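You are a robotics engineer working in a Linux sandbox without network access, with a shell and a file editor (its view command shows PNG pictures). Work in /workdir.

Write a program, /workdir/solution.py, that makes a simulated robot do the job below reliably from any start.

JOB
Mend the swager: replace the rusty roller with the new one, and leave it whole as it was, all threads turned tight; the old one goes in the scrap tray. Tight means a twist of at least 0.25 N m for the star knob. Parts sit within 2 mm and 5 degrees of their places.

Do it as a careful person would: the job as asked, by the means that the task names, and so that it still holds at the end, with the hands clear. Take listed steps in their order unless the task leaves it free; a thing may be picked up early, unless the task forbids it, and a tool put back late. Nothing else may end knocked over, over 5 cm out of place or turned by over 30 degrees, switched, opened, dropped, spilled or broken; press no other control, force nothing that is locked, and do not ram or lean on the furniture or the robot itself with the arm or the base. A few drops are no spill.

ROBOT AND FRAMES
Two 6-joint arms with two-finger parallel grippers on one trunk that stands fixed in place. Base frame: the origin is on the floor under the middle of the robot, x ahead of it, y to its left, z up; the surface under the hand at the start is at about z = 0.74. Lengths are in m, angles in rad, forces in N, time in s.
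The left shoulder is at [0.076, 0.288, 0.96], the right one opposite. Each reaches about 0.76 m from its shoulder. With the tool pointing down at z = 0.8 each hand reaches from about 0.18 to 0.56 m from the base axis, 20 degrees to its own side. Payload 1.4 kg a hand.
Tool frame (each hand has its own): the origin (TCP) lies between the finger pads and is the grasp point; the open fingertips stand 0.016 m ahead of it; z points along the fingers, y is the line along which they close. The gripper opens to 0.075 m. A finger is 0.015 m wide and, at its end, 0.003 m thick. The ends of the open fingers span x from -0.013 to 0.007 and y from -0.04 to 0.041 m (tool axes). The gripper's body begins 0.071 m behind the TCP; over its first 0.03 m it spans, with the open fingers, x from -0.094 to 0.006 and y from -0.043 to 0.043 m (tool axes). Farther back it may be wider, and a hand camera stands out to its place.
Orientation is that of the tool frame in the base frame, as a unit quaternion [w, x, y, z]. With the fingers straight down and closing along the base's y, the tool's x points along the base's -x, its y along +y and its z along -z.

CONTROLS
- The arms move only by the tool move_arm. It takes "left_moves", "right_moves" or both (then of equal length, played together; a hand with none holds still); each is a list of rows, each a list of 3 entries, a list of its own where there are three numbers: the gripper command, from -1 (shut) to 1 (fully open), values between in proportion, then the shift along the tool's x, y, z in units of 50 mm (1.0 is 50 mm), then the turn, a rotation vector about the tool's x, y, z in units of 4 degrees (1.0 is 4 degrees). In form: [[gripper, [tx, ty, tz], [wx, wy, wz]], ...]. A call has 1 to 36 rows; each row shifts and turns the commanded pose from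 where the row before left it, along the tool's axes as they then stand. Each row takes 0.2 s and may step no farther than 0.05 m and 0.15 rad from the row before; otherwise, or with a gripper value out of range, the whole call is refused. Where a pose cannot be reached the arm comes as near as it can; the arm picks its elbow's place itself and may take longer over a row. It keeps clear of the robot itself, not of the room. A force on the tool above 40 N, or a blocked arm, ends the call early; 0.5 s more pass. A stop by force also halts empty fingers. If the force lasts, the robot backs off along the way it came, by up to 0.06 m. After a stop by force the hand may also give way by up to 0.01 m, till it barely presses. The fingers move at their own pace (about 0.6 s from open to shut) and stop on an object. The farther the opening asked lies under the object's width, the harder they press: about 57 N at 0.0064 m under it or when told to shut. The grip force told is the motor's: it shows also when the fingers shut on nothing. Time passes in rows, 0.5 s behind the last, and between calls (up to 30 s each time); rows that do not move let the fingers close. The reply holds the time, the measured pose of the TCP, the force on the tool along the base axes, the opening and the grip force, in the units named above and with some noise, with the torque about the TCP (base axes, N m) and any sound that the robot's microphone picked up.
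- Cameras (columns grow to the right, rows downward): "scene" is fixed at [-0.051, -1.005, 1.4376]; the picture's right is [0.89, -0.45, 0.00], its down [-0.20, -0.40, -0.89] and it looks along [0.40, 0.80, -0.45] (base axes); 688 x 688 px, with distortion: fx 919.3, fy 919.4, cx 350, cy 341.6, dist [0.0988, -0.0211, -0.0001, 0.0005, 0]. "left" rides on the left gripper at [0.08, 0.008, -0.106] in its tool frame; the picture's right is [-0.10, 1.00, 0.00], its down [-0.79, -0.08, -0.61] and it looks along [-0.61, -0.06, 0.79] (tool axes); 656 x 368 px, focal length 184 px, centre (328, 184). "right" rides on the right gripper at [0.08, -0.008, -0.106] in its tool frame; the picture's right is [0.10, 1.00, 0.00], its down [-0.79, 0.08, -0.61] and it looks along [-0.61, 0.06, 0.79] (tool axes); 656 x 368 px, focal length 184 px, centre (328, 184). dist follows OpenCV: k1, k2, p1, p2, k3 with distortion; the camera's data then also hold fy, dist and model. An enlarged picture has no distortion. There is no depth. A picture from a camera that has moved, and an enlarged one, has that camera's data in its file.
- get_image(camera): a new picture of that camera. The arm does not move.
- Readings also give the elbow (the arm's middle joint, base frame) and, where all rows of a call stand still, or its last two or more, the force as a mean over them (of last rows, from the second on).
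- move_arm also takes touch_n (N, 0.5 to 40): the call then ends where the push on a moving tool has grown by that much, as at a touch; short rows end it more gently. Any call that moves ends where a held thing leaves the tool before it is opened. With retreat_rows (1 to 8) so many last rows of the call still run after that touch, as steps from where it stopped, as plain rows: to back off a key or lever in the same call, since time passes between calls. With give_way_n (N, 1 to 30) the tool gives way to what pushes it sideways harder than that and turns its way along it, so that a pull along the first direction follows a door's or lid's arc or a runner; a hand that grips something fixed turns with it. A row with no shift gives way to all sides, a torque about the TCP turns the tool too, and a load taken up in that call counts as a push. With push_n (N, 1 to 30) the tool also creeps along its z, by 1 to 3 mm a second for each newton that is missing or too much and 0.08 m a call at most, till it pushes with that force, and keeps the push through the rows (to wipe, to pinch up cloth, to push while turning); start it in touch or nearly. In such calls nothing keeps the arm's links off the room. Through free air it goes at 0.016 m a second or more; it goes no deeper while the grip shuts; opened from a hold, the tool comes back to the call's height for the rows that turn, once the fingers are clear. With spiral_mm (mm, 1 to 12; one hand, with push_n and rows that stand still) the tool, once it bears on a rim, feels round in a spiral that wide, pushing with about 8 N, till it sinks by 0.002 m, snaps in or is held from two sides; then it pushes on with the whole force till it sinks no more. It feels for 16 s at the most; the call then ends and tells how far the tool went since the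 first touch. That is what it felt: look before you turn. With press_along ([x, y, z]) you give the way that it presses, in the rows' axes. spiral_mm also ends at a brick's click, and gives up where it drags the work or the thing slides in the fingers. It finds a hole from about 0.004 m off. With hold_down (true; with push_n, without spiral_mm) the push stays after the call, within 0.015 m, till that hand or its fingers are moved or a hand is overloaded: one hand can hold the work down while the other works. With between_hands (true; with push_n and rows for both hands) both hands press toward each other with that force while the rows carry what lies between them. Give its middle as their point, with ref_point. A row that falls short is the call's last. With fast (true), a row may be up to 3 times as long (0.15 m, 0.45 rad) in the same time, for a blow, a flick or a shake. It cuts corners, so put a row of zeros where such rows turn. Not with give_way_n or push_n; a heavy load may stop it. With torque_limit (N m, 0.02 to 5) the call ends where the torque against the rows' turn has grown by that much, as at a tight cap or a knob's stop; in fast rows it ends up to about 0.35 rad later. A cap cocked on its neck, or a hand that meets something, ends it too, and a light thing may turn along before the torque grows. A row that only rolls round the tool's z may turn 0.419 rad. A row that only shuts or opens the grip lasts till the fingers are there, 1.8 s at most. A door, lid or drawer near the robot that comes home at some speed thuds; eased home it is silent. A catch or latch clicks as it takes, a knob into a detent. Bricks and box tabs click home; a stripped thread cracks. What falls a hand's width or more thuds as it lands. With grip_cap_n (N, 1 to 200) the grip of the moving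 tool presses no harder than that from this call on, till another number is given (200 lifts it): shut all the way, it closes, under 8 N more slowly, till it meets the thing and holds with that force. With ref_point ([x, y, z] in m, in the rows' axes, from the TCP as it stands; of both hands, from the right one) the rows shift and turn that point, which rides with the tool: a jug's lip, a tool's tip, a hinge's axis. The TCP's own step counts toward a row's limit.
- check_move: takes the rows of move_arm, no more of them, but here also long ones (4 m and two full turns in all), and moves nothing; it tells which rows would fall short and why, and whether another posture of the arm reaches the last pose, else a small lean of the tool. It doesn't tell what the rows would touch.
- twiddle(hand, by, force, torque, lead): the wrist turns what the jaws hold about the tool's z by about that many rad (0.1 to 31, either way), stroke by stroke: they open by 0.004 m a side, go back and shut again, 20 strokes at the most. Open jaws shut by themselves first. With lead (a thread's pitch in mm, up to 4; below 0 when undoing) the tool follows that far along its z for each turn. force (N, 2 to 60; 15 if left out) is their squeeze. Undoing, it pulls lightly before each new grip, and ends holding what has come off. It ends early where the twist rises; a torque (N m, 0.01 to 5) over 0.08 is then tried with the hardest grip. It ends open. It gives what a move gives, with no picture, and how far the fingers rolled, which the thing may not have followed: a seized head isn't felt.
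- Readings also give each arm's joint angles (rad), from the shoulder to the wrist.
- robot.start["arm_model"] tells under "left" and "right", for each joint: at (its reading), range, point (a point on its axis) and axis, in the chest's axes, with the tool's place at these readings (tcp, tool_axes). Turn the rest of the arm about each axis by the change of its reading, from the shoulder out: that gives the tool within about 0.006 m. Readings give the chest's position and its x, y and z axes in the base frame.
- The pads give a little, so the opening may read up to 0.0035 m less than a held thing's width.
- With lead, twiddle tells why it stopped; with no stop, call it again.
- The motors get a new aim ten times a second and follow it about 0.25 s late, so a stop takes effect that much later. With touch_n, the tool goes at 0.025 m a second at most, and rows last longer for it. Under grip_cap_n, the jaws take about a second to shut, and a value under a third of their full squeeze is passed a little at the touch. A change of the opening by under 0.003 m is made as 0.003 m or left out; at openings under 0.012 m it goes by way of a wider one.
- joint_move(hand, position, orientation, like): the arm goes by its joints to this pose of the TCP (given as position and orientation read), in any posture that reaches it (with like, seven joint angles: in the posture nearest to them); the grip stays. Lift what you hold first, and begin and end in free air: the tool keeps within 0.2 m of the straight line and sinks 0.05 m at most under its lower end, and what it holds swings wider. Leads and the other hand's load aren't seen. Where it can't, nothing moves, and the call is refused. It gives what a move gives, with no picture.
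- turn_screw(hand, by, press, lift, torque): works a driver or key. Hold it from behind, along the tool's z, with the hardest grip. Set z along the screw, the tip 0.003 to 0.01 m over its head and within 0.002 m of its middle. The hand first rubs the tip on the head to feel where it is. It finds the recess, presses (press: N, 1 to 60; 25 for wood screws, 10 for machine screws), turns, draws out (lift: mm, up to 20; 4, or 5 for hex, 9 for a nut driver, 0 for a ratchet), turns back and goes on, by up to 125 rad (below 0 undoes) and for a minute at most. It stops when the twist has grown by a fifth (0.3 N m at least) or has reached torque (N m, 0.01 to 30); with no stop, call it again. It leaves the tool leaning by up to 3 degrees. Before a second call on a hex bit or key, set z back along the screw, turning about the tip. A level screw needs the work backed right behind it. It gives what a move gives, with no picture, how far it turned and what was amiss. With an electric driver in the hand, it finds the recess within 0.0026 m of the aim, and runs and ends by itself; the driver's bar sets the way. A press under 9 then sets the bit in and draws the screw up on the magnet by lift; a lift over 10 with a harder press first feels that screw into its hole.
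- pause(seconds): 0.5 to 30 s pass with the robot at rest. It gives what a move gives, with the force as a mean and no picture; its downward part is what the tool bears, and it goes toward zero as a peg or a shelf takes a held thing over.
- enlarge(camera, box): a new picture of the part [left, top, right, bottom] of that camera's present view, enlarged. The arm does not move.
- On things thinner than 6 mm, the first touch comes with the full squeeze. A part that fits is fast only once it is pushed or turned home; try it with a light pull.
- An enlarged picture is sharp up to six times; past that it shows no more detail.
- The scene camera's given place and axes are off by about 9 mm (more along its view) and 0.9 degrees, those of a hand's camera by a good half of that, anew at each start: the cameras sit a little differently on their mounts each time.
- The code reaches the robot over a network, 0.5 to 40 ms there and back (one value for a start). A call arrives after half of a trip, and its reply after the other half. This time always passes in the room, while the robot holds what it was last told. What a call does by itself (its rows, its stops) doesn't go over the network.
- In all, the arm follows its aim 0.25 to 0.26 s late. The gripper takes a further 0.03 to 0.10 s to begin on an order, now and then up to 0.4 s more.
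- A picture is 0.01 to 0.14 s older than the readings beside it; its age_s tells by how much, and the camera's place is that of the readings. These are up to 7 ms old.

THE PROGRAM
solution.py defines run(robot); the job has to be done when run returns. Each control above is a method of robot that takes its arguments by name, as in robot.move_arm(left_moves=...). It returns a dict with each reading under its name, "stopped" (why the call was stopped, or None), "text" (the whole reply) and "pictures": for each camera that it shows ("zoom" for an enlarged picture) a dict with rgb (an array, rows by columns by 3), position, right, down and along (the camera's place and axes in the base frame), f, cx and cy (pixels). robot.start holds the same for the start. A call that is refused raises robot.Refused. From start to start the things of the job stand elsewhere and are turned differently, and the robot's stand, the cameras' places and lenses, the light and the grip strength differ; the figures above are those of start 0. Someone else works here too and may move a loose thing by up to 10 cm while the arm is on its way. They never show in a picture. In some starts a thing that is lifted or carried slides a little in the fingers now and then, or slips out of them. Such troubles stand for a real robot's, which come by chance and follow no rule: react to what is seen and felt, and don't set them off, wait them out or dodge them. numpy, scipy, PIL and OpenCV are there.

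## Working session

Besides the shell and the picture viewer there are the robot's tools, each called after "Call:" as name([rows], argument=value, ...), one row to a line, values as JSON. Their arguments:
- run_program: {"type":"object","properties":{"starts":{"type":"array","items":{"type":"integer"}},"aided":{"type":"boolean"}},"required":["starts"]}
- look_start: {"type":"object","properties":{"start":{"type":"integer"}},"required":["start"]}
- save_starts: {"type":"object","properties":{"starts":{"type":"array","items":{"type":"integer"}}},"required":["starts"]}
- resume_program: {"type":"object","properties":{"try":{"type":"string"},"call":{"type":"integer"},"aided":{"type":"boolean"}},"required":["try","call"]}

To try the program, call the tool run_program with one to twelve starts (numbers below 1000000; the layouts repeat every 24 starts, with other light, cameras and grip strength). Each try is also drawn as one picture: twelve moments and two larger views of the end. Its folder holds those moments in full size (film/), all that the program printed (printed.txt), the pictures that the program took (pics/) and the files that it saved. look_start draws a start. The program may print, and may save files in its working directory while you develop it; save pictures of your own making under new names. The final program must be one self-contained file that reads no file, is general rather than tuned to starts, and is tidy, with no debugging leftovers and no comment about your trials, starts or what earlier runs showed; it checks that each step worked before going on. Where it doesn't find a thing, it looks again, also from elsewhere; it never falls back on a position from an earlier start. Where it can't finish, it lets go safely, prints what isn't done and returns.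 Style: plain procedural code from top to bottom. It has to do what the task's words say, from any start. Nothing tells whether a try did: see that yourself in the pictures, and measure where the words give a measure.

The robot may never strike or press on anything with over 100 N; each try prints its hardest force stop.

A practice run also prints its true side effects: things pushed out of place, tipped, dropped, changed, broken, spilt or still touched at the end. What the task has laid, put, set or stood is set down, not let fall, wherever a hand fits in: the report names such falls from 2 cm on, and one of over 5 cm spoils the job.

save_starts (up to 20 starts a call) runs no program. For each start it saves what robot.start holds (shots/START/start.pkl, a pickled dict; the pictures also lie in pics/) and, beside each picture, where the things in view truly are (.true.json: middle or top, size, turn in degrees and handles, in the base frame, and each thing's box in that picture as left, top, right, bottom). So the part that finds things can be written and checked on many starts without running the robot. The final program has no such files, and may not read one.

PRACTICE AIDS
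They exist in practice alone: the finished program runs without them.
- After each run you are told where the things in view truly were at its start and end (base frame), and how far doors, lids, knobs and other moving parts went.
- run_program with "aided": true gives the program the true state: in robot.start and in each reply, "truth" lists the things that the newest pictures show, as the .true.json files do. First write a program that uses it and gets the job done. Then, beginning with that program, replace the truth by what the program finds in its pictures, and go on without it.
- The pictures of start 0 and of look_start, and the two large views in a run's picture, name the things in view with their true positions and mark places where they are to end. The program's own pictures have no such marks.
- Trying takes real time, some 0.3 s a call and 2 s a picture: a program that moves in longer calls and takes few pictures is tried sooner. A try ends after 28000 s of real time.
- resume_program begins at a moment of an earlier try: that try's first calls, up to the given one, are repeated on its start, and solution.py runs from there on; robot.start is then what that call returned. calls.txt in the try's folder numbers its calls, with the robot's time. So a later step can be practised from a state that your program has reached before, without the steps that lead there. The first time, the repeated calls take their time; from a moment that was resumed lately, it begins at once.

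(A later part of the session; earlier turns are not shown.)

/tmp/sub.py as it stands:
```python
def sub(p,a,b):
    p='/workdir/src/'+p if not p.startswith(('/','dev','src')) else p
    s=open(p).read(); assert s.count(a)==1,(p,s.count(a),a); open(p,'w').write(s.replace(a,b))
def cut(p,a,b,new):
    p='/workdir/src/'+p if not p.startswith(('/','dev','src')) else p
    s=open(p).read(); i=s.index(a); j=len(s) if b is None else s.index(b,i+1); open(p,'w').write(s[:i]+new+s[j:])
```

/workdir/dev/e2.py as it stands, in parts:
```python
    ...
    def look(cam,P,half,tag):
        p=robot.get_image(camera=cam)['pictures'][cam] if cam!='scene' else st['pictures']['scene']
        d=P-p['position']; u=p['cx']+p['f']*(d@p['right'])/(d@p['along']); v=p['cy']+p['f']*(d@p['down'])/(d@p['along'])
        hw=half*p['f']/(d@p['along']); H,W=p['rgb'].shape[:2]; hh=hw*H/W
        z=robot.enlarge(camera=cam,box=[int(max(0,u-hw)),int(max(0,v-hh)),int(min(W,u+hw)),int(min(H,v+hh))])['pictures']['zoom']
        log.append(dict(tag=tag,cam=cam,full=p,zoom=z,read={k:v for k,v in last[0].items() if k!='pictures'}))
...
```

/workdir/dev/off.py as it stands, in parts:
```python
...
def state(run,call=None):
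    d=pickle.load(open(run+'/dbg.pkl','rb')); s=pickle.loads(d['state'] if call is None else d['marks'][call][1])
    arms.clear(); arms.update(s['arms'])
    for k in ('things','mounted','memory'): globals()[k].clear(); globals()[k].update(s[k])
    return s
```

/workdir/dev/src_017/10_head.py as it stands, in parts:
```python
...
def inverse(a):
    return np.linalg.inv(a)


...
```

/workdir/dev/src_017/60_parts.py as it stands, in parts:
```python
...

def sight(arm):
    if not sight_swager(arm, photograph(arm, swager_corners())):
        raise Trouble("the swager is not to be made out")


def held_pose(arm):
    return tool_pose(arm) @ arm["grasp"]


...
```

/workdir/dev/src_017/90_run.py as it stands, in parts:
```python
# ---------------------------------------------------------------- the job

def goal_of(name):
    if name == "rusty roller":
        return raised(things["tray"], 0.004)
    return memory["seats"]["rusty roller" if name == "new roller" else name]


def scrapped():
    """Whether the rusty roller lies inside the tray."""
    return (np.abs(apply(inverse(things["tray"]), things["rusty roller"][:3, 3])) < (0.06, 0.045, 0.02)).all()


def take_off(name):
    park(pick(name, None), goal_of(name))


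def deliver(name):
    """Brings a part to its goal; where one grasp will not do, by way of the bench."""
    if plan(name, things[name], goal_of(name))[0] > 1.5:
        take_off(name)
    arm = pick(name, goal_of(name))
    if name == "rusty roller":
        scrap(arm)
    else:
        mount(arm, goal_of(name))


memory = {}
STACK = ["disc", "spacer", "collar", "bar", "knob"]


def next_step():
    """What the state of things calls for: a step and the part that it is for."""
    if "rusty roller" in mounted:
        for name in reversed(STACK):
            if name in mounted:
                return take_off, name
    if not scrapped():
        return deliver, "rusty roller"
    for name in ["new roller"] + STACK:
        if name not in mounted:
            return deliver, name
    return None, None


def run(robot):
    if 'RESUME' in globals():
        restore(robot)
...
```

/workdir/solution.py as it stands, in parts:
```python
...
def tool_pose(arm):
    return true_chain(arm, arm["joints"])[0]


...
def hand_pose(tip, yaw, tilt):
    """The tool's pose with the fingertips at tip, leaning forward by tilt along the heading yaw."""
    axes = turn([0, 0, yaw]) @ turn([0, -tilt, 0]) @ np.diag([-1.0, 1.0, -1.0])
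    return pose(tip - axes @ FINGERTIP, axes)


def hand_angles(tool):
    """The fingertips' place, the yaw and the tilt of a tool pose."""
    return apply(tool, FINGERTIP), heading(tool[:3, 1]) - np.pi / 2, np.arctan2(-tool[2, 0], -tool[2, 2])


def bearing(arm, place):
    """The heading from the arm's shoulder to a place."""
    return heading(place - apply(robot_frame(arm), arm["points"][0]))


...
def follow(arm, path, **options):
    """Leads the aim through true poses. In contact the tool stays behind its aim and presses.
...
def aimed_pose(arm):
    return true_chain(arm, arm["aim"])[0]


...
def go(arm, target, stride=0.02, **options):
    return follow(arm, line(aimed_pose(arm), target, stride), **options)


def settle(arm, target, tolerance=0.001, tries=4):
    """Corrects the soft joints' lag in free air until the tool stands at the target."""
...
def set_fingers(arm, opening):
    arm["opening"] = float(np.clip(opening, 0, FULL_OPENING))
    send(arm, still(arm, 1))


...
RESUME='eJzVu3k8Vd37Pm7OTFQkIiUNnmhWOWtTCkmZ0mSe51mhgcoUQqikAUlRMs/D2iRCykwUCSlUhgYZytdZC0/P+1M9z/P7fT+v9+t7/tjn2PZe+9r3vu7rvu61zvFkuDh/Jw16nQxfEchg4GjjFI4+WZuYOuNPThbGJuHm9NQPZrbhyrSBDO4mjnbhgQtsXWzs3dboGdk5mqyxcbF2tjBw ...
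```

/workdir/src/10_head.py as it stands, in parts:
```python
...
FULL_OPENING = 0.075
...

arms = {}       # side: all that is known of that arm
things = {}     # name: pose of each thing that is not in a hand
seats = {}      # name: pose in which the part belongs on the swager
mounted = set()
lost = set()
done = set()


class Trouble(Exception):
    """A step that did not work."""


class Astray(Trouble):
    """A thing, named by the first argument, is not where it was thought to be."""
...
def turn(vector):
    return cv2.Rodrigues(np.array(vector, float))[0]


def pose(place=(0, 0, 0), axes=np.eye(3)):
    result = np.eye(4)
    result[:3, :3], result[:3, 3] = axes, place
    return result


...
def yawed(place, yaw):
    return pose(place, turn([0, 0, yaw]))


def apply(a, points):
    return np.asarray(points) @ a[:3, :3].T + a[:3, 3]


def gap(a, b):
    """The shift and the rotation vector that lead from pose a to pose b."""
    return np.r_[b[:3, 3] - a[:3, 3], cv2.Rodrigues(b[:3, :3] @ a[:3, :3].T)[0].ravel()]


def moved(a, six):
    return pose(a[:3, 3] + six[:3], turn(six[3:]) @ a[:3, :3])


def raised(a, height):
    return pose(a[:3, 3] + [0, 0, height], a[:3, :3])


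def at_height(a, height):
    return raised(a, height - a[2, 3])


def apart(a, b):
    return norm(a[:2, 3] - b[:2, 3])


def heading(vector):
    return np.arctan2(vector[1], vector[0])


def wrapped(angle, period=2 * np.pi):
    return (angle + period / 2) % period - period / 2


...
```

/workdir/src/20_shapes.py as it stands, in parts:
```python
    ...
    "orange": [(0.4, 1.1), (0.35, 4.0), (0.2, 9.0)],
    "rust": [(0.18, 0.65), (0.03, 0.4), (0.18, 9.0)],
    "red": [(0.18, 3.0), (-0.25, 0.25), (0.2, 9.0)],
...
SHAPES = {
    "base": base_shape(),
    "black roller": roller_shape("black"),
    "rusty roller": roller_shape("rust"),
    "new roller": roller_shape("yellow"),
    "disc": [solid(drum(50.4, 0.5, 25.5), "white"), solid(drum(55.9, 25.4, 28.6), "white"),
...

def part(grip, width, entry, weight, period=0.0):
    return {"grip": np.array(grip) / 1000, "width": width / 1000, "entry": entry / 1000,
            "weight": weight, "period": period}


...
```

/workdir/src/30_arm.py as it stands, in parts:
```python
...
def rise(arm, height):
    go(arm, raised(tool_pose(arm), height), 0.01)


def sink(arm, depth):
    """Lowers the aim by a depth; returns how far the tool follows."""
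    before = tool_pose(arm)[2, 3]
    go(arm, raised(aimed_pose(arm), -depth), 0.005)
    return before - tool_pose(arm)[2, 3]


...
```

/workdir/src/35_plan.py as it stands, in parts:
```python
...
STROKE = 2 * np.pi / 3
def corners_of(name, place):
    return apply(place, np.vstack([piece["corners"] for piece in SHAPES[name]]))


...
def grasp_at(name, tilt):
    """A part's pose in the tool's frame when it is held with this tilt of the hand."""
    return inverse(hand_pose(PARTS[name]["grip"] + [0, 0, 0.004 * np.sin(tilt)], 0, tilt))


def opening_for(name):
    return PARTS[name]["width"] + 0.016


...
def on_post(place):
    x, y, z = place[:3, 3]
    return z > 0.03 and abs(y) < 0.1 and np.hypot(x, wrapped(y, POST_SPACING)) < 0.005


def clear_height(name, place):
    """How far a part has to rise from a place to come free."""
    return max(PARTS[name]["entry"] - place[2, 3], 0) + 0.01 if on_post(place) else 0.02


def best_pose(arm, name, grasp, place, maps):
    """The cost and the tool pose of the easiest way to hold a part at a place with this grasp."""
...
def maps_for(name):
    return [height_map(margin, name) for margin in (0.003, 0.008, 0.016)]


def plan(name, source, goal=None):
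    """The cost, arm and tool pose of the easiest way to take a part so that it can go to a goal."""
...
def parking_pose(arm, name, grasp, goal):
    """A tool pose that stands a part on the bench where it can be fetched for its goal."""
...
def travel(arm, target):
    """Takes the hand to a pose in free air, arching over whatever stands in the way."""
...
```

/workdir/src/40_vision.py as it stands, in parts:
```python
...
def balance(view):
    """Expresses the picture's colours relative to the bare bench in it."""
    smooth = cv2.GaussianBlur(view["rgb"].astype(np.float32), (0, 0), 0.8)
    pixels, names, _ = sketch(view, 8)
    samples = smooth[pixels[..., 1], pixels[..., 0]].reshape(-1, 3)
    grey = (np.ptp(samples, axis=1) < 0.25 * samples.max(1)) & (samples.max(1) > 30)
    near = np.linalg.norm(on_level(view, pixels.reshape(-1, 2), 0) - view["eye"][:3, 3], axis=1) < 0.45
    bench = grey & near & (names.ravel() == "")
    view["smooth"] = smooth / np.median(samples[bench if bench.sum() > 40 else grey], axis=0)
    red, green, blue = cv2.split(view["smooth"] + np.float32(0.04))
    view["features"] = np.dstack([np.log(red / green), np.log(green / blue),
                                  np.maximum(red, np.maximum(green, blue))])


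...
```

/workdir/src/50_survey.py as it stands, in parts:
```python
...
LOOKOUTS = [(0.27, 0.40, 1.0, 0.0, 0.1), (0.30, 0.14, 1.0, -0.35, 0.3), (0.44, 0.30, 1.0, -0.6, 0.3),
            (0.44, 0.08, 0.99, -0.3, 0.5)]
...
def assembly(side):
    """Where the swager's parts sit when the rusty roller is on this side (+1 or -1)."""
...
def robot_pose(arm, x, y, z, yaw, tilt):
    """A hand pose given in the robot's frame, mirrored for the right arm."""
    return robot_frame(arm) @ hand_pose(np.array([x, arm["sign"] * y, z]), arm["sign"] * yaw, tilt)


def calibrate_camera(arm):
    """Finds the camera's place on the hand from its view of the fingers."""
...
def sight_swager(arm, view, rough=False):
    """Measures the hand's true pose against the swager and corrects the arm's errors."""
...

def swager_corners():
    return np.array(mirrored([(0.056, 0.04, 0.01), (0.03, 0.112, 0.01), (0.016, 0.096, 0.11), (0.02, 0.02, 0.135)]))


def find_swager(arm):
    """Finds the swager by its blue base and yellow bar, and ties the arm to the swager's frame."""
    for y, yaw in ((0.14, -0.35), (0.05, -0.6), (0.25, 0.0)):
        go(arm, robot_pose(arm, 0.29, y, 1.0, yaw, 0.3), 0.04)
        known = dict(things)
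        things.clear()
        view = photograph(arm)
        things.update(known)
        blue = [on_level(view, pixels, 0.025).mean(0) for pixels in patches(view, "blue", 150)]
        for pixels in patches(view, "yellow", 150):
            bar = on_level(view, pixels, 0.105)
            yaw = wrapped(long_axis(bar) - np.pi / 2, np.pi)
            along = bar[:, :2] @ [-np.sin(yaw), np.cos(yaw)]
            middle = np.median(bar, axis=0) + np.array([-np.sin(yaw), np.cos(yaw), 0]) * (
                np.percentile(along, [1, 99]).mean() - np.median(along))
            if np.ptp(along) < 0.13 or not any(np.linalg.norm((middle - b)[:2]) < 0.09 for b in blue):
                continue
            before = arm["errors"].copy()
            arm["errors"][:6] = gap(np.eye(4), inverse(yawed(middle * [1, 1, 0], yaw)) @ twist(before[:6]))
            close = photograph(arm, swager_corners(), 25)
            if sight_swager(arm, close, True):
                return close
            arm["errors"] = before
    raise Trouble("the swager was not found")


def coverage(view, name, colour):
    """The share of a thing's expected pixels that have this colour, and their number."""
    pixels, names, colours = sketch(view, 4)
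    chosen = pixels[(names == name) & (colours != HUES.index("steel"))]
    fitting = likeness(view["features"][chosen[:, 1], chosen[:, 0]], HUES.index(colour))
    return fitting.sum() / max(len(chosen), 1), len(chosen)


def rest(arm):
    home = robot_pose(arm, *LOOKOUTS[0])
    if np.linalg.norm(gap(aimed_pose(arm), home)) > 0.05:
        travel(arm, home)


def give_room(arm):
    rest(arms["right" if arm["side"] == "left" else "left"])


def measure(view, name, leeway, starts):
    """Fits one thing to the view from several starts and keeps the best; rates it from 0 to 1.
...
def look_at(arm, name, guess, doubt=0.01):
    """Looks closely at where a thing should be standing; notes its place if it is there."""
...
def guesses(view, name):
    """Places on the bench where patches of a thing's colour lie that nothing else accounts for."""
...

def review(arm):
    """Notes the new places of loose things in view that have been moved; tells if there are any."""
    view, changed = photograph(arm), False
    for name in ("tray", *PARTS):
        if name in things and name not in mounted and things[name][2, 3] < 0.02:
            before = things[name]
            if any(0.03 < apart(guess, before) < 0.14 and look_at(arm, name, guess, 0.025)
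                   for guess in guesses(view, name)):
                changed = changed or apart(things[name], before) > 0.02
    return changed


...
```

```bash
cd /workdir/dev; cat > q.py <<'E'
exec(open('sub.py').read())
sub('20_shapes.py','"rust": [(0.18, 0.65), (0.03, 0.4),','"rust": [(0.18, 0.95), (0.05, 0.4),')
cut('20_shapes.py','def part(grip',None,'''def part(grip, width, top, edge, weight, period=0.0):
    return {"grip": np.array(grip) / 1000, "width": width / 1000, "top": top / 1000, "edge": edge / 1000,
            "weight": weight, "period": period}


# For each part: where the fingertips go and how wide it is there; the height of its post and of
# the edge where the fit gets close; its weight in N; the turn that maps it onto itself, if not round.
PARTS = {
    "knob": part((0, 0, 12), 41, 123, 123, 0.8, np.pi / 3),
    "bar": part((-14, 0, 3), 31.8, 123, 123, 2.2, np.pi),
    "collar": part((0, 0, 14), 23.7, 112, 112, 1.0),
    "spacer": part((0, 0, 5), 31.6, 123, 97, 0.5),
    "disc": part((0, 0, 32.5), 40, 123, 97, 3.0),
    "rusty roller": part((0, 0, 7), 52, 112, 112, 4.0),
    "new roller": part((0, 0, 7), 52, 112, 112, 4.0),
}
STACK = ["disc", "spacer", "collar", "bar", "knob"]
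PITCH = 0.0015
THREAD_START = 0.117
TIGHTENING_TORQUE = 0.52

''')
sub('35_plan.py','PARTS[name]["entry"]','PARTS[name]["top"]')
cut('10_head.py','arms = {}','class Trouble','''arms = {}        # side: all that is known of that arm
things = {}      # name: pose, of each thing that is neither held nor lost
lost = {}        # name: the pose where it was last thought to be
seats = {}       # name: the pose in which the part belongs on the swager
mounted = set()  # the parts that are on their posts
done = set()     # the closing steps that are done


''')
sub('40_vision.py','''    view["smooth"] = smooth / np.median(samples[bench if bench.sum() > 40 else grey], axis=0)
''','''    usable = next((samples[chosen] for chosen in (bench, grey) if chosen.sum() > 40), samples[:, [1, 1, 1]])
    view["smooth"] = smooth / np.maximum(np.median(usable, axis=0), 1)
''')
sub('50_survey.py','''def swager_corners():''','''def sight(arm):
    if not sight_swager(arm, photograph(arm, swager_corners())):
        raise Trouble("the swager is not to be made out")


def swager_corners():''')
cut('50_survey.py','def review(',None,'''def scrapped():
    """Whether the rusty roller lies inside the tray."""
    known = {**lost, **things}
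    if "rusty roller" not in known:
        return False
    return (np.abs((inverse(known["tray"]) @ known["rusty roller"])[:3, 3]) < (0.065, 0.05, 0.03)).all()


def review(arm):
    """Notes the new places of loose things near the hand that have been moved; tells if there are any."""
    view, changed = photograph(arm), False
    for name in ("new roller", *STACK) + (() if scrapped() else ("tray", "rusty roller")):
        if name in things and things[name][2, 3] < 0.025:
            before = things[name]
            places = [guess for guess in guesses(view, name)
                      if 0.03 < apart(guess, before) < 0.14 and apart(guess, tool_pose(arm)) < 0.22]
            if any(look_at(arm, name, guess, 0.025) for guess in places):
                changed = changed or apart(things[name], before) > 0.02
    return changed


def found_on_post(arm, name):
    """Looks whether a part that was lost near its post has stayed on it or dropped back onto it."""
    if name not in seats or apart(lost[name], seats[name]) > 0.04:
        return False
    if not sight_swager(arm, photograph(arm, swager_corners())):
        return False
    seat = seats[name]
    for height in (seat[2, 3], THREAD_START if name == "knob" else PARTS[name]["edge"]):
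        if look_at(arm, name, at_height(seat, height), 0.005):
            highest = THREAD_START if name == "knob" else seat[2, 3]
            if apart(things[name], seat) < 0.004 and things[name][2, 3] < highest + 0.0035:
                mounted.add(name)
                things[name] = things[name] if name == "knob" else seat
            return True
    return False


def search(name):
    """Looks for a lost thing, from where the hands are and then from one lookout after another."""
    last = lost[name]
    for lookout in [None] + LOOKOUTS:
        for arm in sorted(arms.values(), key=lambda arm: apart(tool_pose(arm), last)):
            if lookout:
                give_room(arm)
                travel(arm, robot_pose(arm, *lookout))
            places = sorted(guesses(photograph(arm), name), key=lambda guess: apart(guess, last))
            if found_on_post(arm, name) or any(look_at(arm, name, guess, 0.025) for guess in places):
                del lost[name]
                return
    raise Trouble("the %s was not found" % name)


def get_bearings():
    """Calibrates both hands, finds the swager and sees on which side its rusty roller is."""
    mounted.update(assembly(1))
    things.update(assembly(1), base=np.eye(4))
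    for arm in arms.values():
        tool = tool_pose(arm)
        go(arm, at_height(tool, max(tool[2, 3], 0.19)), 0.04)
        calibrate_camera(arm)
    rust = {1: 0.0, -1: 0.0}
    for arm in (arms["right"], arms["left"]):
        view = find_swager(arm)
        rust[1] += np.prod(coverage(view, "rusty roller", "rust"))
        rust[-1] += np.prod(coverage(view, "black roller", "rust"))
        go(arm, robot_pose(arm, *LOOKOUTS[0]), 0.04)
    side = max(rust, key=rust.get)
    seats.update(assembly(side))
    things.update(seats)
    seats["new roller"] = seats["rusty roller"]
    lost.update({"tray": pose([0, -side, 0]), "new roller": pose([0, side, 0])})


''')
open('/workdir/src/60_parts.py','w').write('''# ---------------------------------------------------------------- taking and leaving parts

def look_at_held(arm):
    """Measures how the part lies in the fingers, where it may have slid or swivelled."""
    name = arm["held"]
    view = photograph(arm, corners_of(name, held_pose(arm)), 16)
    expected, spin = view["poses"][name], 0.012 * (PARTS[name]["period"] > 0) + 1e-6
    rating = measure(view, name, np.array([0.0015, 0.0003, 0.0015, 0.012, 0.035, spin]), [expected])
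    seen = view["poses"][name]
    if rating < 0.72:
        shifts = [(0, 0), (0, -1), (1, 0), (-1, 0), (0, 1), (2, 0), (-2, 0), (0, -2)]
        starts = [expected @ pose([0.006 * x, 0, 0.006 * z]) for x, z in shifts]
        wider = measure(view, name, np.array([0.005, 0.0003, 0.005, 0.012, 0.17, spin]), starts)
        if wider > rating + 0.1:
            rating, seen = wider, view["poses"][name]
    if rating > 0.55:
        arm["grasp"] = arm["mount"] @ seen
    return rating


def approach(name, goal):
    """Brings an open hand round a part, after a last look at it; returns the arm."""
    for _ in range(4):
        planned = things[name]
        _, arm, tool = plan(name, planned, goal)
        if arm is None:
            raise Trouble("no hand can take the " + name)
        give_room(arm)
        arm["opening"] = opening_for(name)
        above = corners_of(name, planned)[:, 2].max() + 0.022 - hand_angles(tool)[0][2]
        travel(arm, raised(tool, above))
        if on_post(planned):
            sight(arm)
        elif review(arm):
            continue
        if (name == "knob" or name not in mounted) and not look_at(arm, name, planned):
            raise Astray(name, "is not where it was")
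        if apart(things[name], planned) < 0.015:
            _, yaw, tilt = hand_angles(tool)
            period = PARTS[name]["period"]
            yaw += wrapped(heading(things[name][:, 0]) - yaw, period) if period else 0
            things[name] = yawed(things[name][:3, 3], yaw)
            tool = things[name] @ inverse(grasp_at(name, tilt))
            arm["aim"] = arm["joints"]
            settle(arm, raised(tool, above - 0.012), 0.0028)
            go(arm, raised(tool, 0.002), 0.01)
            if settle(arm, tool, 0.0012):
                return arm
            rise(arm, above)
    raise Trouble("the hand does not get round the " + name)


def grip(arm, name):
    """Shuts the fingers and checks that they hold the part."""
    set_fingers(arm, 0)
    if not -0.004 < arm["width"] - PARTS[name]["width"] < 0.002:
        set_fingers(arm, max(opening_for(name), arm["width"] + 0.01))
        raise Astray(name, "is not between the fingers")


def pick(name, goal):
    """Takes a part off its post or off the bench; returns the arm that holds it."""
    arm = approach(name, goal)
    grip(arm, name)
    if name == "knob" and name in mounted:
        unscrew_knob(arm)
    place = things.pop(name)
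    mounted.discard(name)
    arm["held"], arm["grasp"] = name, inverse(tool_pose(arm)) @ place
    arm["grasp"][1, 3] = 0
    go(arm, raised(aimed_pose(arm), clear_height(name, place) + 0.006), 0.008)
    for _ in range(4):
        look_at_held(arm)
        if not on_post(place) or held_pose(arm)[2, 3] > PARTS[name]["top"] + 0.003:
            return arm
        go(arm, raised(aimed_pose(arm), 0.012), 0.005)
    raise Trouble("the %s sticks on its post" % name)


def let_go(arm, name, place):
    """Eases off, opens the fingers and lifts the hand clear of the part at this place."""
    arm["held"], things[name] = None, place
    rise(arm, -0.001)
    set_fingers(arm, opening_for(name))
    top = max(corners_of(name, place)[:, 2].max(), PARTS[name]["top"] - 0.03 if on_post(place) else 0)
    go(arm, raised(aimed_pose(arm), top + 0.026 - hand_angles(aimed_pose(arm))[0][2]), 0.012)


def set_down(arm, place):
    """Lowers the held part from above until it stands at a place, and leaves it there."""
    name = arm["held"]
    look_at_held(arm)
    arm["aim"] = arm["joints"]
    go(arm, raised(place, 0.008) @ inverse(arm["grasp"]), 0.01)
    for _ in range(8):
        if sink(arm, 0.005) < 0.002:
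            break
    stands = held_pose(arm)
    if abs(stands[2, 3] - place[2, 3]) > 0.018:
        raise Trouble("the %s does not come to rest where it should" % name)
    let_go(arm, name, yawed([*stands[:2, 3], place[2, 3]], heading(stands[:, 0])))


def park(arm, goal):
    """Stands the held part on a free place of the bench."""
    name = arm["held"]
    for _ in range(3):
        place = parking_pose(arm, name, arm["grasp"], goal) @ arm["grasp"]
        travel(arm, raised(place, 0.05) @ inverse(arm["grasp"]))
        if not review(arm):
            break
    set_down(arm, place)
    if not look_at(arm, name, things[name], 0.006):
        raise Astray(name, "does not stand where it was put")


def aim_at(arm, goal):
    """The goal of the held part, turned to the heading that suits the arm best."""
    name = arm["held"]
    tool = best_pose(arm, name, arm["grasp"], goal, maps_for(name))[1]
    if tool is None:
        raise Trouble("the %s cannot be brought to its place" % name)
    return tool @ arm["grasp"]


def scrap(arm):
    """Stands the held roller in the middle of the tray."""
    for _ in range(4):
        place = aim_at(arm, at_height(things["tray"], 0.004))
        travel(arm, raised(place, 0.07) @ inverse(arm["grasp"]))
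        if not look_at(arm, "tray", things["tray"], 0.015):
            lost["tray"] = things.pop("tray")
            search("tray")
        elif apart(things["tray"], place) < 0.025:
            set_down(arm, pose(things["tray"][:3, 3] + [0, 0, 0.004], place[:3, :3]))
            look_at(arm, "rusty roller", things["rusty roller"], 0.006)
            return
    raise Trouble("the hand does not get over the tray")


# ---------------------------------------------------------------- putting parts on their posts

def line_up(arm, seat, height, tolerance):
    """Holds the part at a height over its seat, measured against the swager."""
    target = at_height(seat, height)
    look_at_held(arm)
    for _ in range(4):
        sight(arm)
        if norm(gap(held_pose(arm), target) * [1, 1, 0.25, 0.04, 0.04, 0.04]) < tolerance:
            break
        settle(arm, target @ inverse(arm["grasp"]), 0.6 * tolerance)


def stir(arm, seat):
    """Circles a part that has caught on its post in toward the middle; returns how far it sinks.

    The touch stays light, since the soft arm cannot drag the part against more friction.
    """
    before = tool_pose(arm)
    centred = at_height(seat, held_pose(arm)[2, 3] - 0.001) @ inverse(arm["grasp"])
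    middle = moved(aimed_pose(arm), gap(before, centred))
    coil = [turn([0, 0, k * np.pi / 4]) @ [radius, 0, 0] for k, radius in enumerate(np.linspace(0.005, 0.0015, 32))]
    follow(arm, [pose(shift) @ middle for shift in coil] + [middle])
    return before[2, 3] - tool_pose(arm)[2, 3]


def slide_down(arm, seat, edge):
    """Lowers the held part past an edge of its post; tells whether it is seen to reach the seat."""
    caught, stirs = False, 0
    for _ in range(36):
        height = held_pose(arm)[2, 3]
        stride = 0.003 if height > edge - 0.003 else np.clip(height - seat[2, 3] + 0.002, 0.003, 0.014)
        sunk = stir(arm, seat) if caught else sink(arm, stride)
        stirs += caught
        caught = sunk < 0.001 and height < edge + 0.003
        if caught or height - sunk < seat[2, 3] + 0.001:
            look_at_held(arm)
            sight(arm)
            if held_pose(arm)[2, 3] < seat[2, 3] + 0.003:
                return apart(held_pose(arm), seat) < 0.004
        if stirs > 5 or tool_pose(arm)[2, 3] - aimed_pose(arm)[2, 3] > 0.028:
            break
    return False


def mount(arm, seat):
    """Slides the held part down its post, and screws it on if it is the knob."""
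    name = arm["held"]
    seat, top, edge = aim_at(arm, seat), PARTS[name]["top"], PARTS[name]["edge"]
    if name == "knob":
        seat = at_height(seat, THREAD_START)
    travel(arm, at_height(seat, top + 0.014) @ inverse(arm["grasp"]))
    for _ in range(3):
        if edge < top:
            line_up(arm, seat, top + 0.009, 0.003)
        line_up(arm, seat, edge + 0.006, 0.001)
        if slide_down(arm, seat, edge):
            break
        rise(arm, top + 0.018 - held_pose(arm)[2, 3])
    else:
        raise Trouble("the %s does not go onto its post" % name)
    mounted.add(name)
    if name == "knob":
        arm["held"], things[name] = None, seat
        swing(arm, bearing(arm, np.zeros(3)) + STROKE / 2, 0)
        things[name] = at_height(things[name], THREAD_START)
        screw_on_knob(arm)
    else:
        let_go(arm, name, seat)


# ---------------------------------------------------------------- the knob's thread

def swing(arm, end, lift, stride=0.14, **options):
    """Turns the gripped knob to the heading end, pulling or pushing it lightly by lift."""
    start, before = raised(aimed_pose(arm), lift), hand_angles(tool_pose(arm))[1]
    angle = wrapped(end - hand_angles(start)[1])
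    path = [yawed([0, 0, PITCH * a / (2 * np.pi)], a) @ start
            for a in np.linspace(0, angle, int(abs(angle) / stride) + 2)]
    stopped = follow(arm, path + path[-1:], **options)
    after = hand_angles(tool_pose(arm))[1]
    height = things["knob"][2, 3] + PITCH * wrapped(after - before) / (2 * np.pi)
    things["knob"] = yawed([0, 0, max(height, seats["knob"][2, 3])], after)
    return stopped


def regrip_knob(arm, angle, tilt):
    """Opens the fingers, swings them round the knob by an angle and shuts them again."""
    rise(arm, 0)
    set_fingers(arm, opening_for("knob") + 0.006)
    arm["aim"] = arm["joints"]
    tip, yaw = apply(things["knob"], PARTS["knob"]["grip"]), heading(things["knob"][:, 0])
    follow(arm, [hand_pose(tip, yaw + part_way, tilt) for part_way in np.linspace(0, angle, 17)[1:]])
    grip(arm, "knob")


def unscrew_knob(arm):
    """Turns the gripped knob stroke by stroke under a light pull until it comes off."""
    done.clear()
    end, tilt = bearing(arm, np.zeros(3)) + STROKE / 2, hand_angles(tool_pose(arm))[2]
    for _ in range(36):
        level = tool_pose(arm)[2, 3]
        swing(arm, end, 0.013)
        if tool_pose(arm)[2, 3] > level + 0.003:
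            go(arm, raised(aimed_pose(arm), 0.008))
            if tool_pose(arm)[2, 3] > level + 0.007:
                things["knob"] = raised(things["knob"], tool_pose(arm)[2, 3] - level)
                return
        regrip_knob(arm, -STROKE, tilt)
    raise Trouble("the knob does not come off")


def pull_tight(arm, drag):
    """Turns the knob on in small steps; tells whether its twist rose far enough beyond the drag."""
    for step in range(14):
        swing(arm, hand_angles(aimed_pose(arm))[1] - 0.03, 0)
        if arm["torque"][2] > drag + TIGHTENING_TORQUE:
            return True
        if step >= 4 and arm["torque"][2] < drag + 0.12:
            break
    return False


def screw_on_knob(arm):
    """Turns the gripped knob down its thread until it is tight, and sees that it sits on the bar."""
    end, tilt = bearing(arm, np.zeros(3)) - STROKE / 2, hand_angles(tool_pose(arm))[2]
    bottom, drags = seats["knob"][2, 3], [0.0]
    for stroke in range(40):
        stride = 0.07 if things["knob"][2, 3] < bottom + 0.0013 else 0.14
        if not swing(arm, end, -0.003 * (stroke > 0), stride, torque_limit=0.22):
            drags.append(arm["torque"][2])
            regrip_knob(arm, STROKE, tilt)
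        elif pull_tight(arm, np.clip(np.median(drags), 0, 0.25)):
            break
    else:
        raise Trouble("the knob does not come tight")
    let_go(arm, "knob", things["knob"])
    sight(arm)
    if not look_at(arm, "knob", things["knob"], 0.003):
        raise Astray("knob", "is not seen on its stud")
    if things["knob"][2, 3] > bottom + 0.0035:
        pick("knob", None)
        raise Trouble("the knob jammed on its thread")
    done.add("tight")


''')
open('/workdir/src/90_run.py','w').write('''# ---------------------------------------------------------------- the job

def goal_of(name):
    return at_height({**lost, **things}["tray"], 0.004) if name == "rusty roller" else seats[name]


def take_off(name):
    park(pick(name, None), goal_of(name))


def deliver(name):
    """Brings a part to its goal; where one grasp will not do, by way of the bench."""
    if plan(name, things[name], goal_of(name))[0] > 1.5:
        take_off(name)
    arm = pick(name, goal_of(name))
    if name == "rusty roller":
        scrap(arm)
    else:
        mount(arm, seats[name])


def tighten():
    arm = approach("knob", None)
    grip(arm, "knob")
    screw_on_knob(arm)


def check_tray():
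    """Takes the hands clear and looks whether the old roller is still in the tray."""
    done.add("checked")
    for arm in arms.values():
        rest(arm)
    arm = min(arms.values(), key=lambda arm: apart(tool_pose(arm), things["tray"]))
    view = photograph(arm)
    for name in ("tray", "rusty roller"):
        if not any(look_at(arm, name, guess, 0.025) for guess in [things[name]] + guesses(view, name)):
            print("The %s is not to be made out in the last look." % name)


def next_step():
    """What the state of things calls for: a step and its arguments, or None at the end."""
    if not seats:
        return (get_bearings,)
    for arm in arms.values():
        if arm["held"]:
            return park, arm, goal_of(arm["held"])
    for name in lost:
        return search, name
    for name in PARTS:
        if name not in mounted and things[name][2, 3] > 0.028:
            return take_off, name
    for name in reversed(STACK):
        if name in mounted and "rusty roller" in mounted:
            return take_off, name
    if not scrapped():
        return deliver, "rusty roller"
    for name in ["new roller"] + STACK:
        if name not in mounted:
            return deliver, name
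    if "tight" not in done:
        return (tighten,)
    return None if "checked" in done else (check_tray,)


def back_off(arm):
    """Brings a hand up into free air after a step has failed."""
    if arm["held"]:
        rise(arm, clear_height(arm["held"], held_pose(arm)) + 0.015)
    elif hand_angles(tool_pose(arm))[0][2] < 0.17:
        if arm["opening"] == 0 and arm["width"] > 0.015:
            rise(arm, 0)
            set_fingers(arm, arm["width"] + 0.016)
        rise(arm, 0.05)
        set_fingers(arm, FULL_OPENING)


def put_down_here(arm):
    """The last resort for a part in the hand: straight down until it rests."""
    name = arm["held"]
    go(arm, raised(tool_pose(arm), -0.01))
    for _ in range(30):
        if sink(arm, 0.008) < 0.002:
            break
    let_go(arm, name, held_pose(arm))


def attempt(robot, step, *arguments):
    """Runs a step; tells whether it worked."""
    try:
        step(*arguments)
        return True
    except Astray as astray:
        name = astray.args[0]
        print("The %s %s." % astray.args)
        mounted.discard(name)
        lost[name] = things.pop(name)
    except (Trouble, robot.Refused, np.linalg.LinAlgError) as trouble:
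        print("A step failed: %s." % trouble)
    return False


def run(robot):
    for record in (arms, things, lost, seats, mounted, done):
        record.clear()
    arms.update({side: new_arm(robot, side) for side in ("left", "right")})
    failures = 0
    for _ in range(70):
        step = next_step()
        if step is None or failures >= 12:
            break
        if not attempt(robot, *step):
            failures += 1
            for arm in arms.values():
                attempt(robot, back_off, arm)
    for arm in arms.values():
        if arm["held"]:
            attempt(robot, park, arm, goal_of(arm["held"]))
        if arm["held"]:
            attempt(robot, put_down_here, arm)
        attempt(robot, rest, arm)
    undone = ["the %s is not on the swager" % name for name in ["new roller"] + STACK if name not in mounted]
    undone += ["the rusty roller is not in the tray"] * (not seats or not scrapped())
    undone += ["the knob is not tightened"] * ("tight" not in done)
    print("Not done: %s." % "; ".join(undone) if undone else "The swager is mended.")
''')
E
python q.py; cd ..; sed -i 's/np\.linalg\.norm(/norm(/g; s/np\.linalg\.inv(/inverse(/g' src/*.py
cat > dev/debug.py <<'E'

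# ======== development only
import pickle, time, traceback
np.set_printoptions(precision=2, suppress=True, linewidth=200)
DBG = dict(n=0, p=0, truth={}, S=None, clock=0, sight=[], views=[], marks={}, calls=[], rating=0)
def mmdeg(six): return np.r_[six[:3]*1000, np.degrees(six[3:])].round(1)
class Spy:
    def __init__(s, r):
        s.r=r; s.start=r.start; s.Refused=r.Refused; s.note(r.start)
        if 'RESUME' in globals(): restore(s)
    def note(s, rep):
        for t in rep.get('truth', []):
            if 'centre' in t:
                n=t['name']
                if n=='bronze collar' and DBG['S'] is not None and abs(t['centre'][1]-DBG['S'][1]+.078)<.004 and abs(t['centre'][0]-DBG['S'][0])<.004: continue
                DBG['truth'][n]=t
                if n=='black roller' and DBG['S'] is None: DBG['S']=np.array(t['centre'])+[0,.078,-.052]
    def __getattr__(s, k):
        f=getattr(s.r,k)
        def g(**kw):
            rep=f(**kw); DBG['calls'].append((k,kw,{a:b for a,b in rep.items() if a not in ('pictures','truth')})); DBG['n']+=1; DBG['p']+=k in ('get_image','enlarge'); s.note(rep); DBG['clock']=rep.get('clock',DBG['clock']); DBG['last']=rep
            extra=[l for l in rep['text'].split('\n') if not l.startswith(('left','right','chest','clock','stopped')) and 'times; it has' not in l]
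            if rep['stopped'] or (extra and k not in ('get_image','enlarge')): log('!',(rep['stopped'] or '')[:90],extra)
            return rep
        return g
LOG=[]
def log(*a): LOG.append(' '.join(map(str,(f"[{DBG['n']} {DBG['clock']:.0f}s]",)+a)))
_print=print
def print(*a): log('PRINT',*a); _print('%d'%DBG['n'],*a)
TN={'knob':'star knob','bar':'bridge bar','disc':'beading disc','spacer':'ring spacer','collar':'bronze collar','tray':'scrap tray'}
def truth(name):
    t=DBG['truth'].get(TN.get(name,name))
    return None if t is None or DBG['S'] is None else ((np.array(t['centre'])-DBG['S'])*1000).round().astype(int).tolist()+[int(t['yaw']),t['tilt']]
_fit=fit
def fit(view, groups, *a, **k):
    p0=dict(view['poses']); res=_fit(view, groups, *a, **k); DBG['share']=res[0].mean(),len(res[0])
    DBG['views'].append(dict(n=DBG['n'],p=view['p'],f=view['f'],centre=view['centre'],eye=view['eye'],before=p0,poses=dict(view['poses']),groups=groups,share=DBG['share']))
    return res
_photo=photograph
def photograph(arm,*a,**k):
    view=_photo(arm,*a,**k); view['p']=DBG['p']
    DBG['views'].append(dict(n=DBG['n'],p=DBG['p'],f=view['f'],centre=view['centre'],eye=view['eye'],before=dict(view['poses']),poses=dict(view['poses']),groups=None,side=arm['side'],held=arm['held'],truth={n:truth(n) for n in SHAPES}))
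    return view
_learn=learn_errors
def learn_errors(arm, tool, weight):
    e=gap(tool_pose(arm),tool); _learn(arm,tool,weight)
    DBG['sight'].append(dict(side=arm['side'],joints=arm['joints'].copy(),tool=tool,weight=weight,held=arm['held'],n=DBG['n']))
    log('sight',arm['side'],'%.2f/%d'%DBG['share'],'innov',mmdeg(e),'rest',mmdeg(gap(tool_pose(arm),tool))[:3])
STATE=('things','mounted','lost','seats','done')
def snapshot():
    return pickle.dumps(dict(arms={h:{k:v for k,v in a.items() if k!='robot'} for h,a in arms.items()},S=DBG['S'],n=DBG['n'],truth=DBG['truth'],**{k:globals()[k] for k in STATE}))
def mark(tag):
    DBG['marks'][DBG['n']]=(tag,snapshot()); log('==',tag)
def restore(robot):
    import base64,zlib
    d=pickle.loads(zlib.decompress(base64.b64decode(RESUME))); DBG['S']=d['S']; DBG['n']=d['n']; DBG['truth']={**d.get('truth',{}),**DBG['truth']}
    for h,a in d['arms'].items(): arms[h]=dict(a,robot=robot)
    for k in STATE: globals()[k].clear(); globals()[k].update(d[k])
if 'RESUME' in open(__file__).read().rsplit('# ====',1)[-1].split('\n')[-2][:6] if '__file__' in globals() else False: pass
_new_arm=new_arm
def new_arm(robot,side):
    if 'RESUME' not in globals(): return _new_arm(robot,side)
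    restore(robot); return arms[side]
def st(arm,tag):
    tip,yaw,tilt=hand_angles(tool_pose(arm))
    log(tag,'tip',(tip*1000).round(1),'yaw %.1f tilt %.1f'%(np.degrees(wrapped(yaw)),np.degrees(tilt)),'w %.1f'%(arm['width']*1000),'F',arm['force'],'T',arm['torque'])
_run=run
def run(robot):
    t=time.time()
    try: _run(Spy(robot))
    except Exception as e: log(traceback.format_exc()); print('EXC',repr(e),[f.name for f in traceback.extract_tb(e.__traceback__)][2:])
    pickle.dump(dict(views=DBG['views'],sight=DBG['sight'],S=DBG['S'],marks=DBG['marks'],calls=DBG['calls'],state=snapshot()),open('dbg.pkl','wb'))
    log('real time',round(time.time()-t),'cpu',round(time.process_time())); open('log.txt','w').write('\n'.join(LOG)+'\n')
MID={'knob':14.2,'bar':5,'collar':16.5,'spacer':7,'disc':21.5,'rusty roller':12,'new roller':12,'tray':12}
def vs(name,P):
    t=truth(name); c=apply(P,[0,0,MID[name]/1000])*1000
    return f"{name} {c.round(1)} tilt {np.degrees(P[2,:2]).round(1)} yaw {np.degrees(heading(P[:,0])):.0f}"+('' if t is None else f" true {t} err {(c-t[:3]).round(1)}")
def wrap(fn,after=None,before=None):
    f=globals()[fn]
    def g(*a,**k):
        c=before(*a) if before else None
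        r=f(*a,**k)
        if after: after(r,*a)
        return r
    g.__name__=fn; globals()[fn]=g
def lag(arm): return mmdeg(gap(aimed_pose(arm),tool_pose(arm)))[:3]
wrap('attempt',None,lambda robot,step,*a: step.__name__ not in ('back_off','rest') and mark(step.__name__+' '+' '.join(x for x in a if isinstance(x,str))))
wrap('measure',lambda r,*a: DBG.update(rating=r))
wrap('look_at',lambda r,arm,name,*a: log('look_at',r,'%.2f'%DBG['rating'],vs(name,things[name] if r else a[0])))
wrap('look_at_held',lambda r,arm: log('held %.2f'%r,'moved',mmdeg(gap(np.eye(4),inverse(DBG['g'])@arm['grasp']))[[0,2,4]],vs(arm['held'],held_pose(arm))),lambda arm: DBG.update(g=arm['grasp']))
wrap('line_up',lambda r,arm,*a: log('lined',vs(arm['held'],held_pose(arm))),lambda arm,*a: mark('line up '+arm['held']))
wrap('stir',lambda r,arm,*a: log('stirred %.1f'%(r*1000),'lag',lag(arm),(held_pose(arm)[:3,3]*1000).round(1)))
wrap('slide_down',lambda r,arm,*a: log('slid',r,'lag',lag(arm),vs(arm['held'],held_pose(arm))))
wrap('review',lambda r,arm: r and log('REVIEW changed'))
wrap('pick',lambda arm,*a: log('lifted, sag',lag(arm),'F',arm['force']))
wrap('travel',lambda r,arm,*a: log('carried' if arm['held'] else 'went',arm['side'],'sag',lag(arm)))
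wrap('let_go',lambda r,arm,*a: log('let go, lag',lag(arm)),lambda arm,*a: st(arm,'release'))
wrap('approach',lambda arm,*a: st(arm,'approached '+arm['side']))
wrap('settle',lambda r,arm,*a: r or st(arm,'UNSETTLED'))
wrap('swing',lambda r,arm,*a: st(arm,'swing z %.1f'%(things['knob'][2,3]*1000)))
wrap('pull_tight',lambda r,arm,drag: log('pull_tight',r,'drag %.2f'%drag,'T',arm['torque']))
E
sed -i "/^if 'RESUME' in open/d" dev/debug.py
sed -i "s/for k in ('things','mounted','memory'):/for k in ('things','mounted','lost','seats','done'):/" dev/off.py
./mk.sh -; python -m pyflakes solution.py 2>/dev/null | head; grep -n "entry\|SHOULDER\|memory\|overall" src/*.py
```

```text
(no output)
```

```bash
cd /workdir && ls && cat mk.sh && wc -l src/*.py dev/debug.py && ls runs | tail -8
```

```text
dev
lg.sh
mk.sh
pics
runs
shots
solution.py
src
start0
#!/bin/bash
# mk.sh [experiment.py|-] [run_dir call|end]: development build
cd /workdir; E=$1; [ "$E" = "-" ] && E=""
cat src/*.py $E dev/debug.py > solution.py
if [ -n "$2" ]; then python - $2 $3 <<'EOF2'
import sys,pickle,zlib,base64
d=pickle.load(open('runs/'+sys.argv[1]+'/dbg.pkl','rb'))
st=d['state'] if sys.argv[2]=='end' else d['marks'][int(sys.argv[2])][1]
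open('solution.py','a').write('RESUME=%r\n'%base64.b64encode(zlib.compress(st)).decode())
EOF2
fi
python -c "import solution"
   92 src/10_head.py
  135 src/20_shapes.py
  228 src/30_arm.py
  185 src/35_plan.py
  232 src/40_vision.py
  264 src/50_survey.py
  286 src/60_parts.py
  124 src/90_run.py
  100 dev/debug.py
 1646 total
017_start1
017_start13
017_start2
017_start5
017_start8
018_start1
019_start1
020_start1
```

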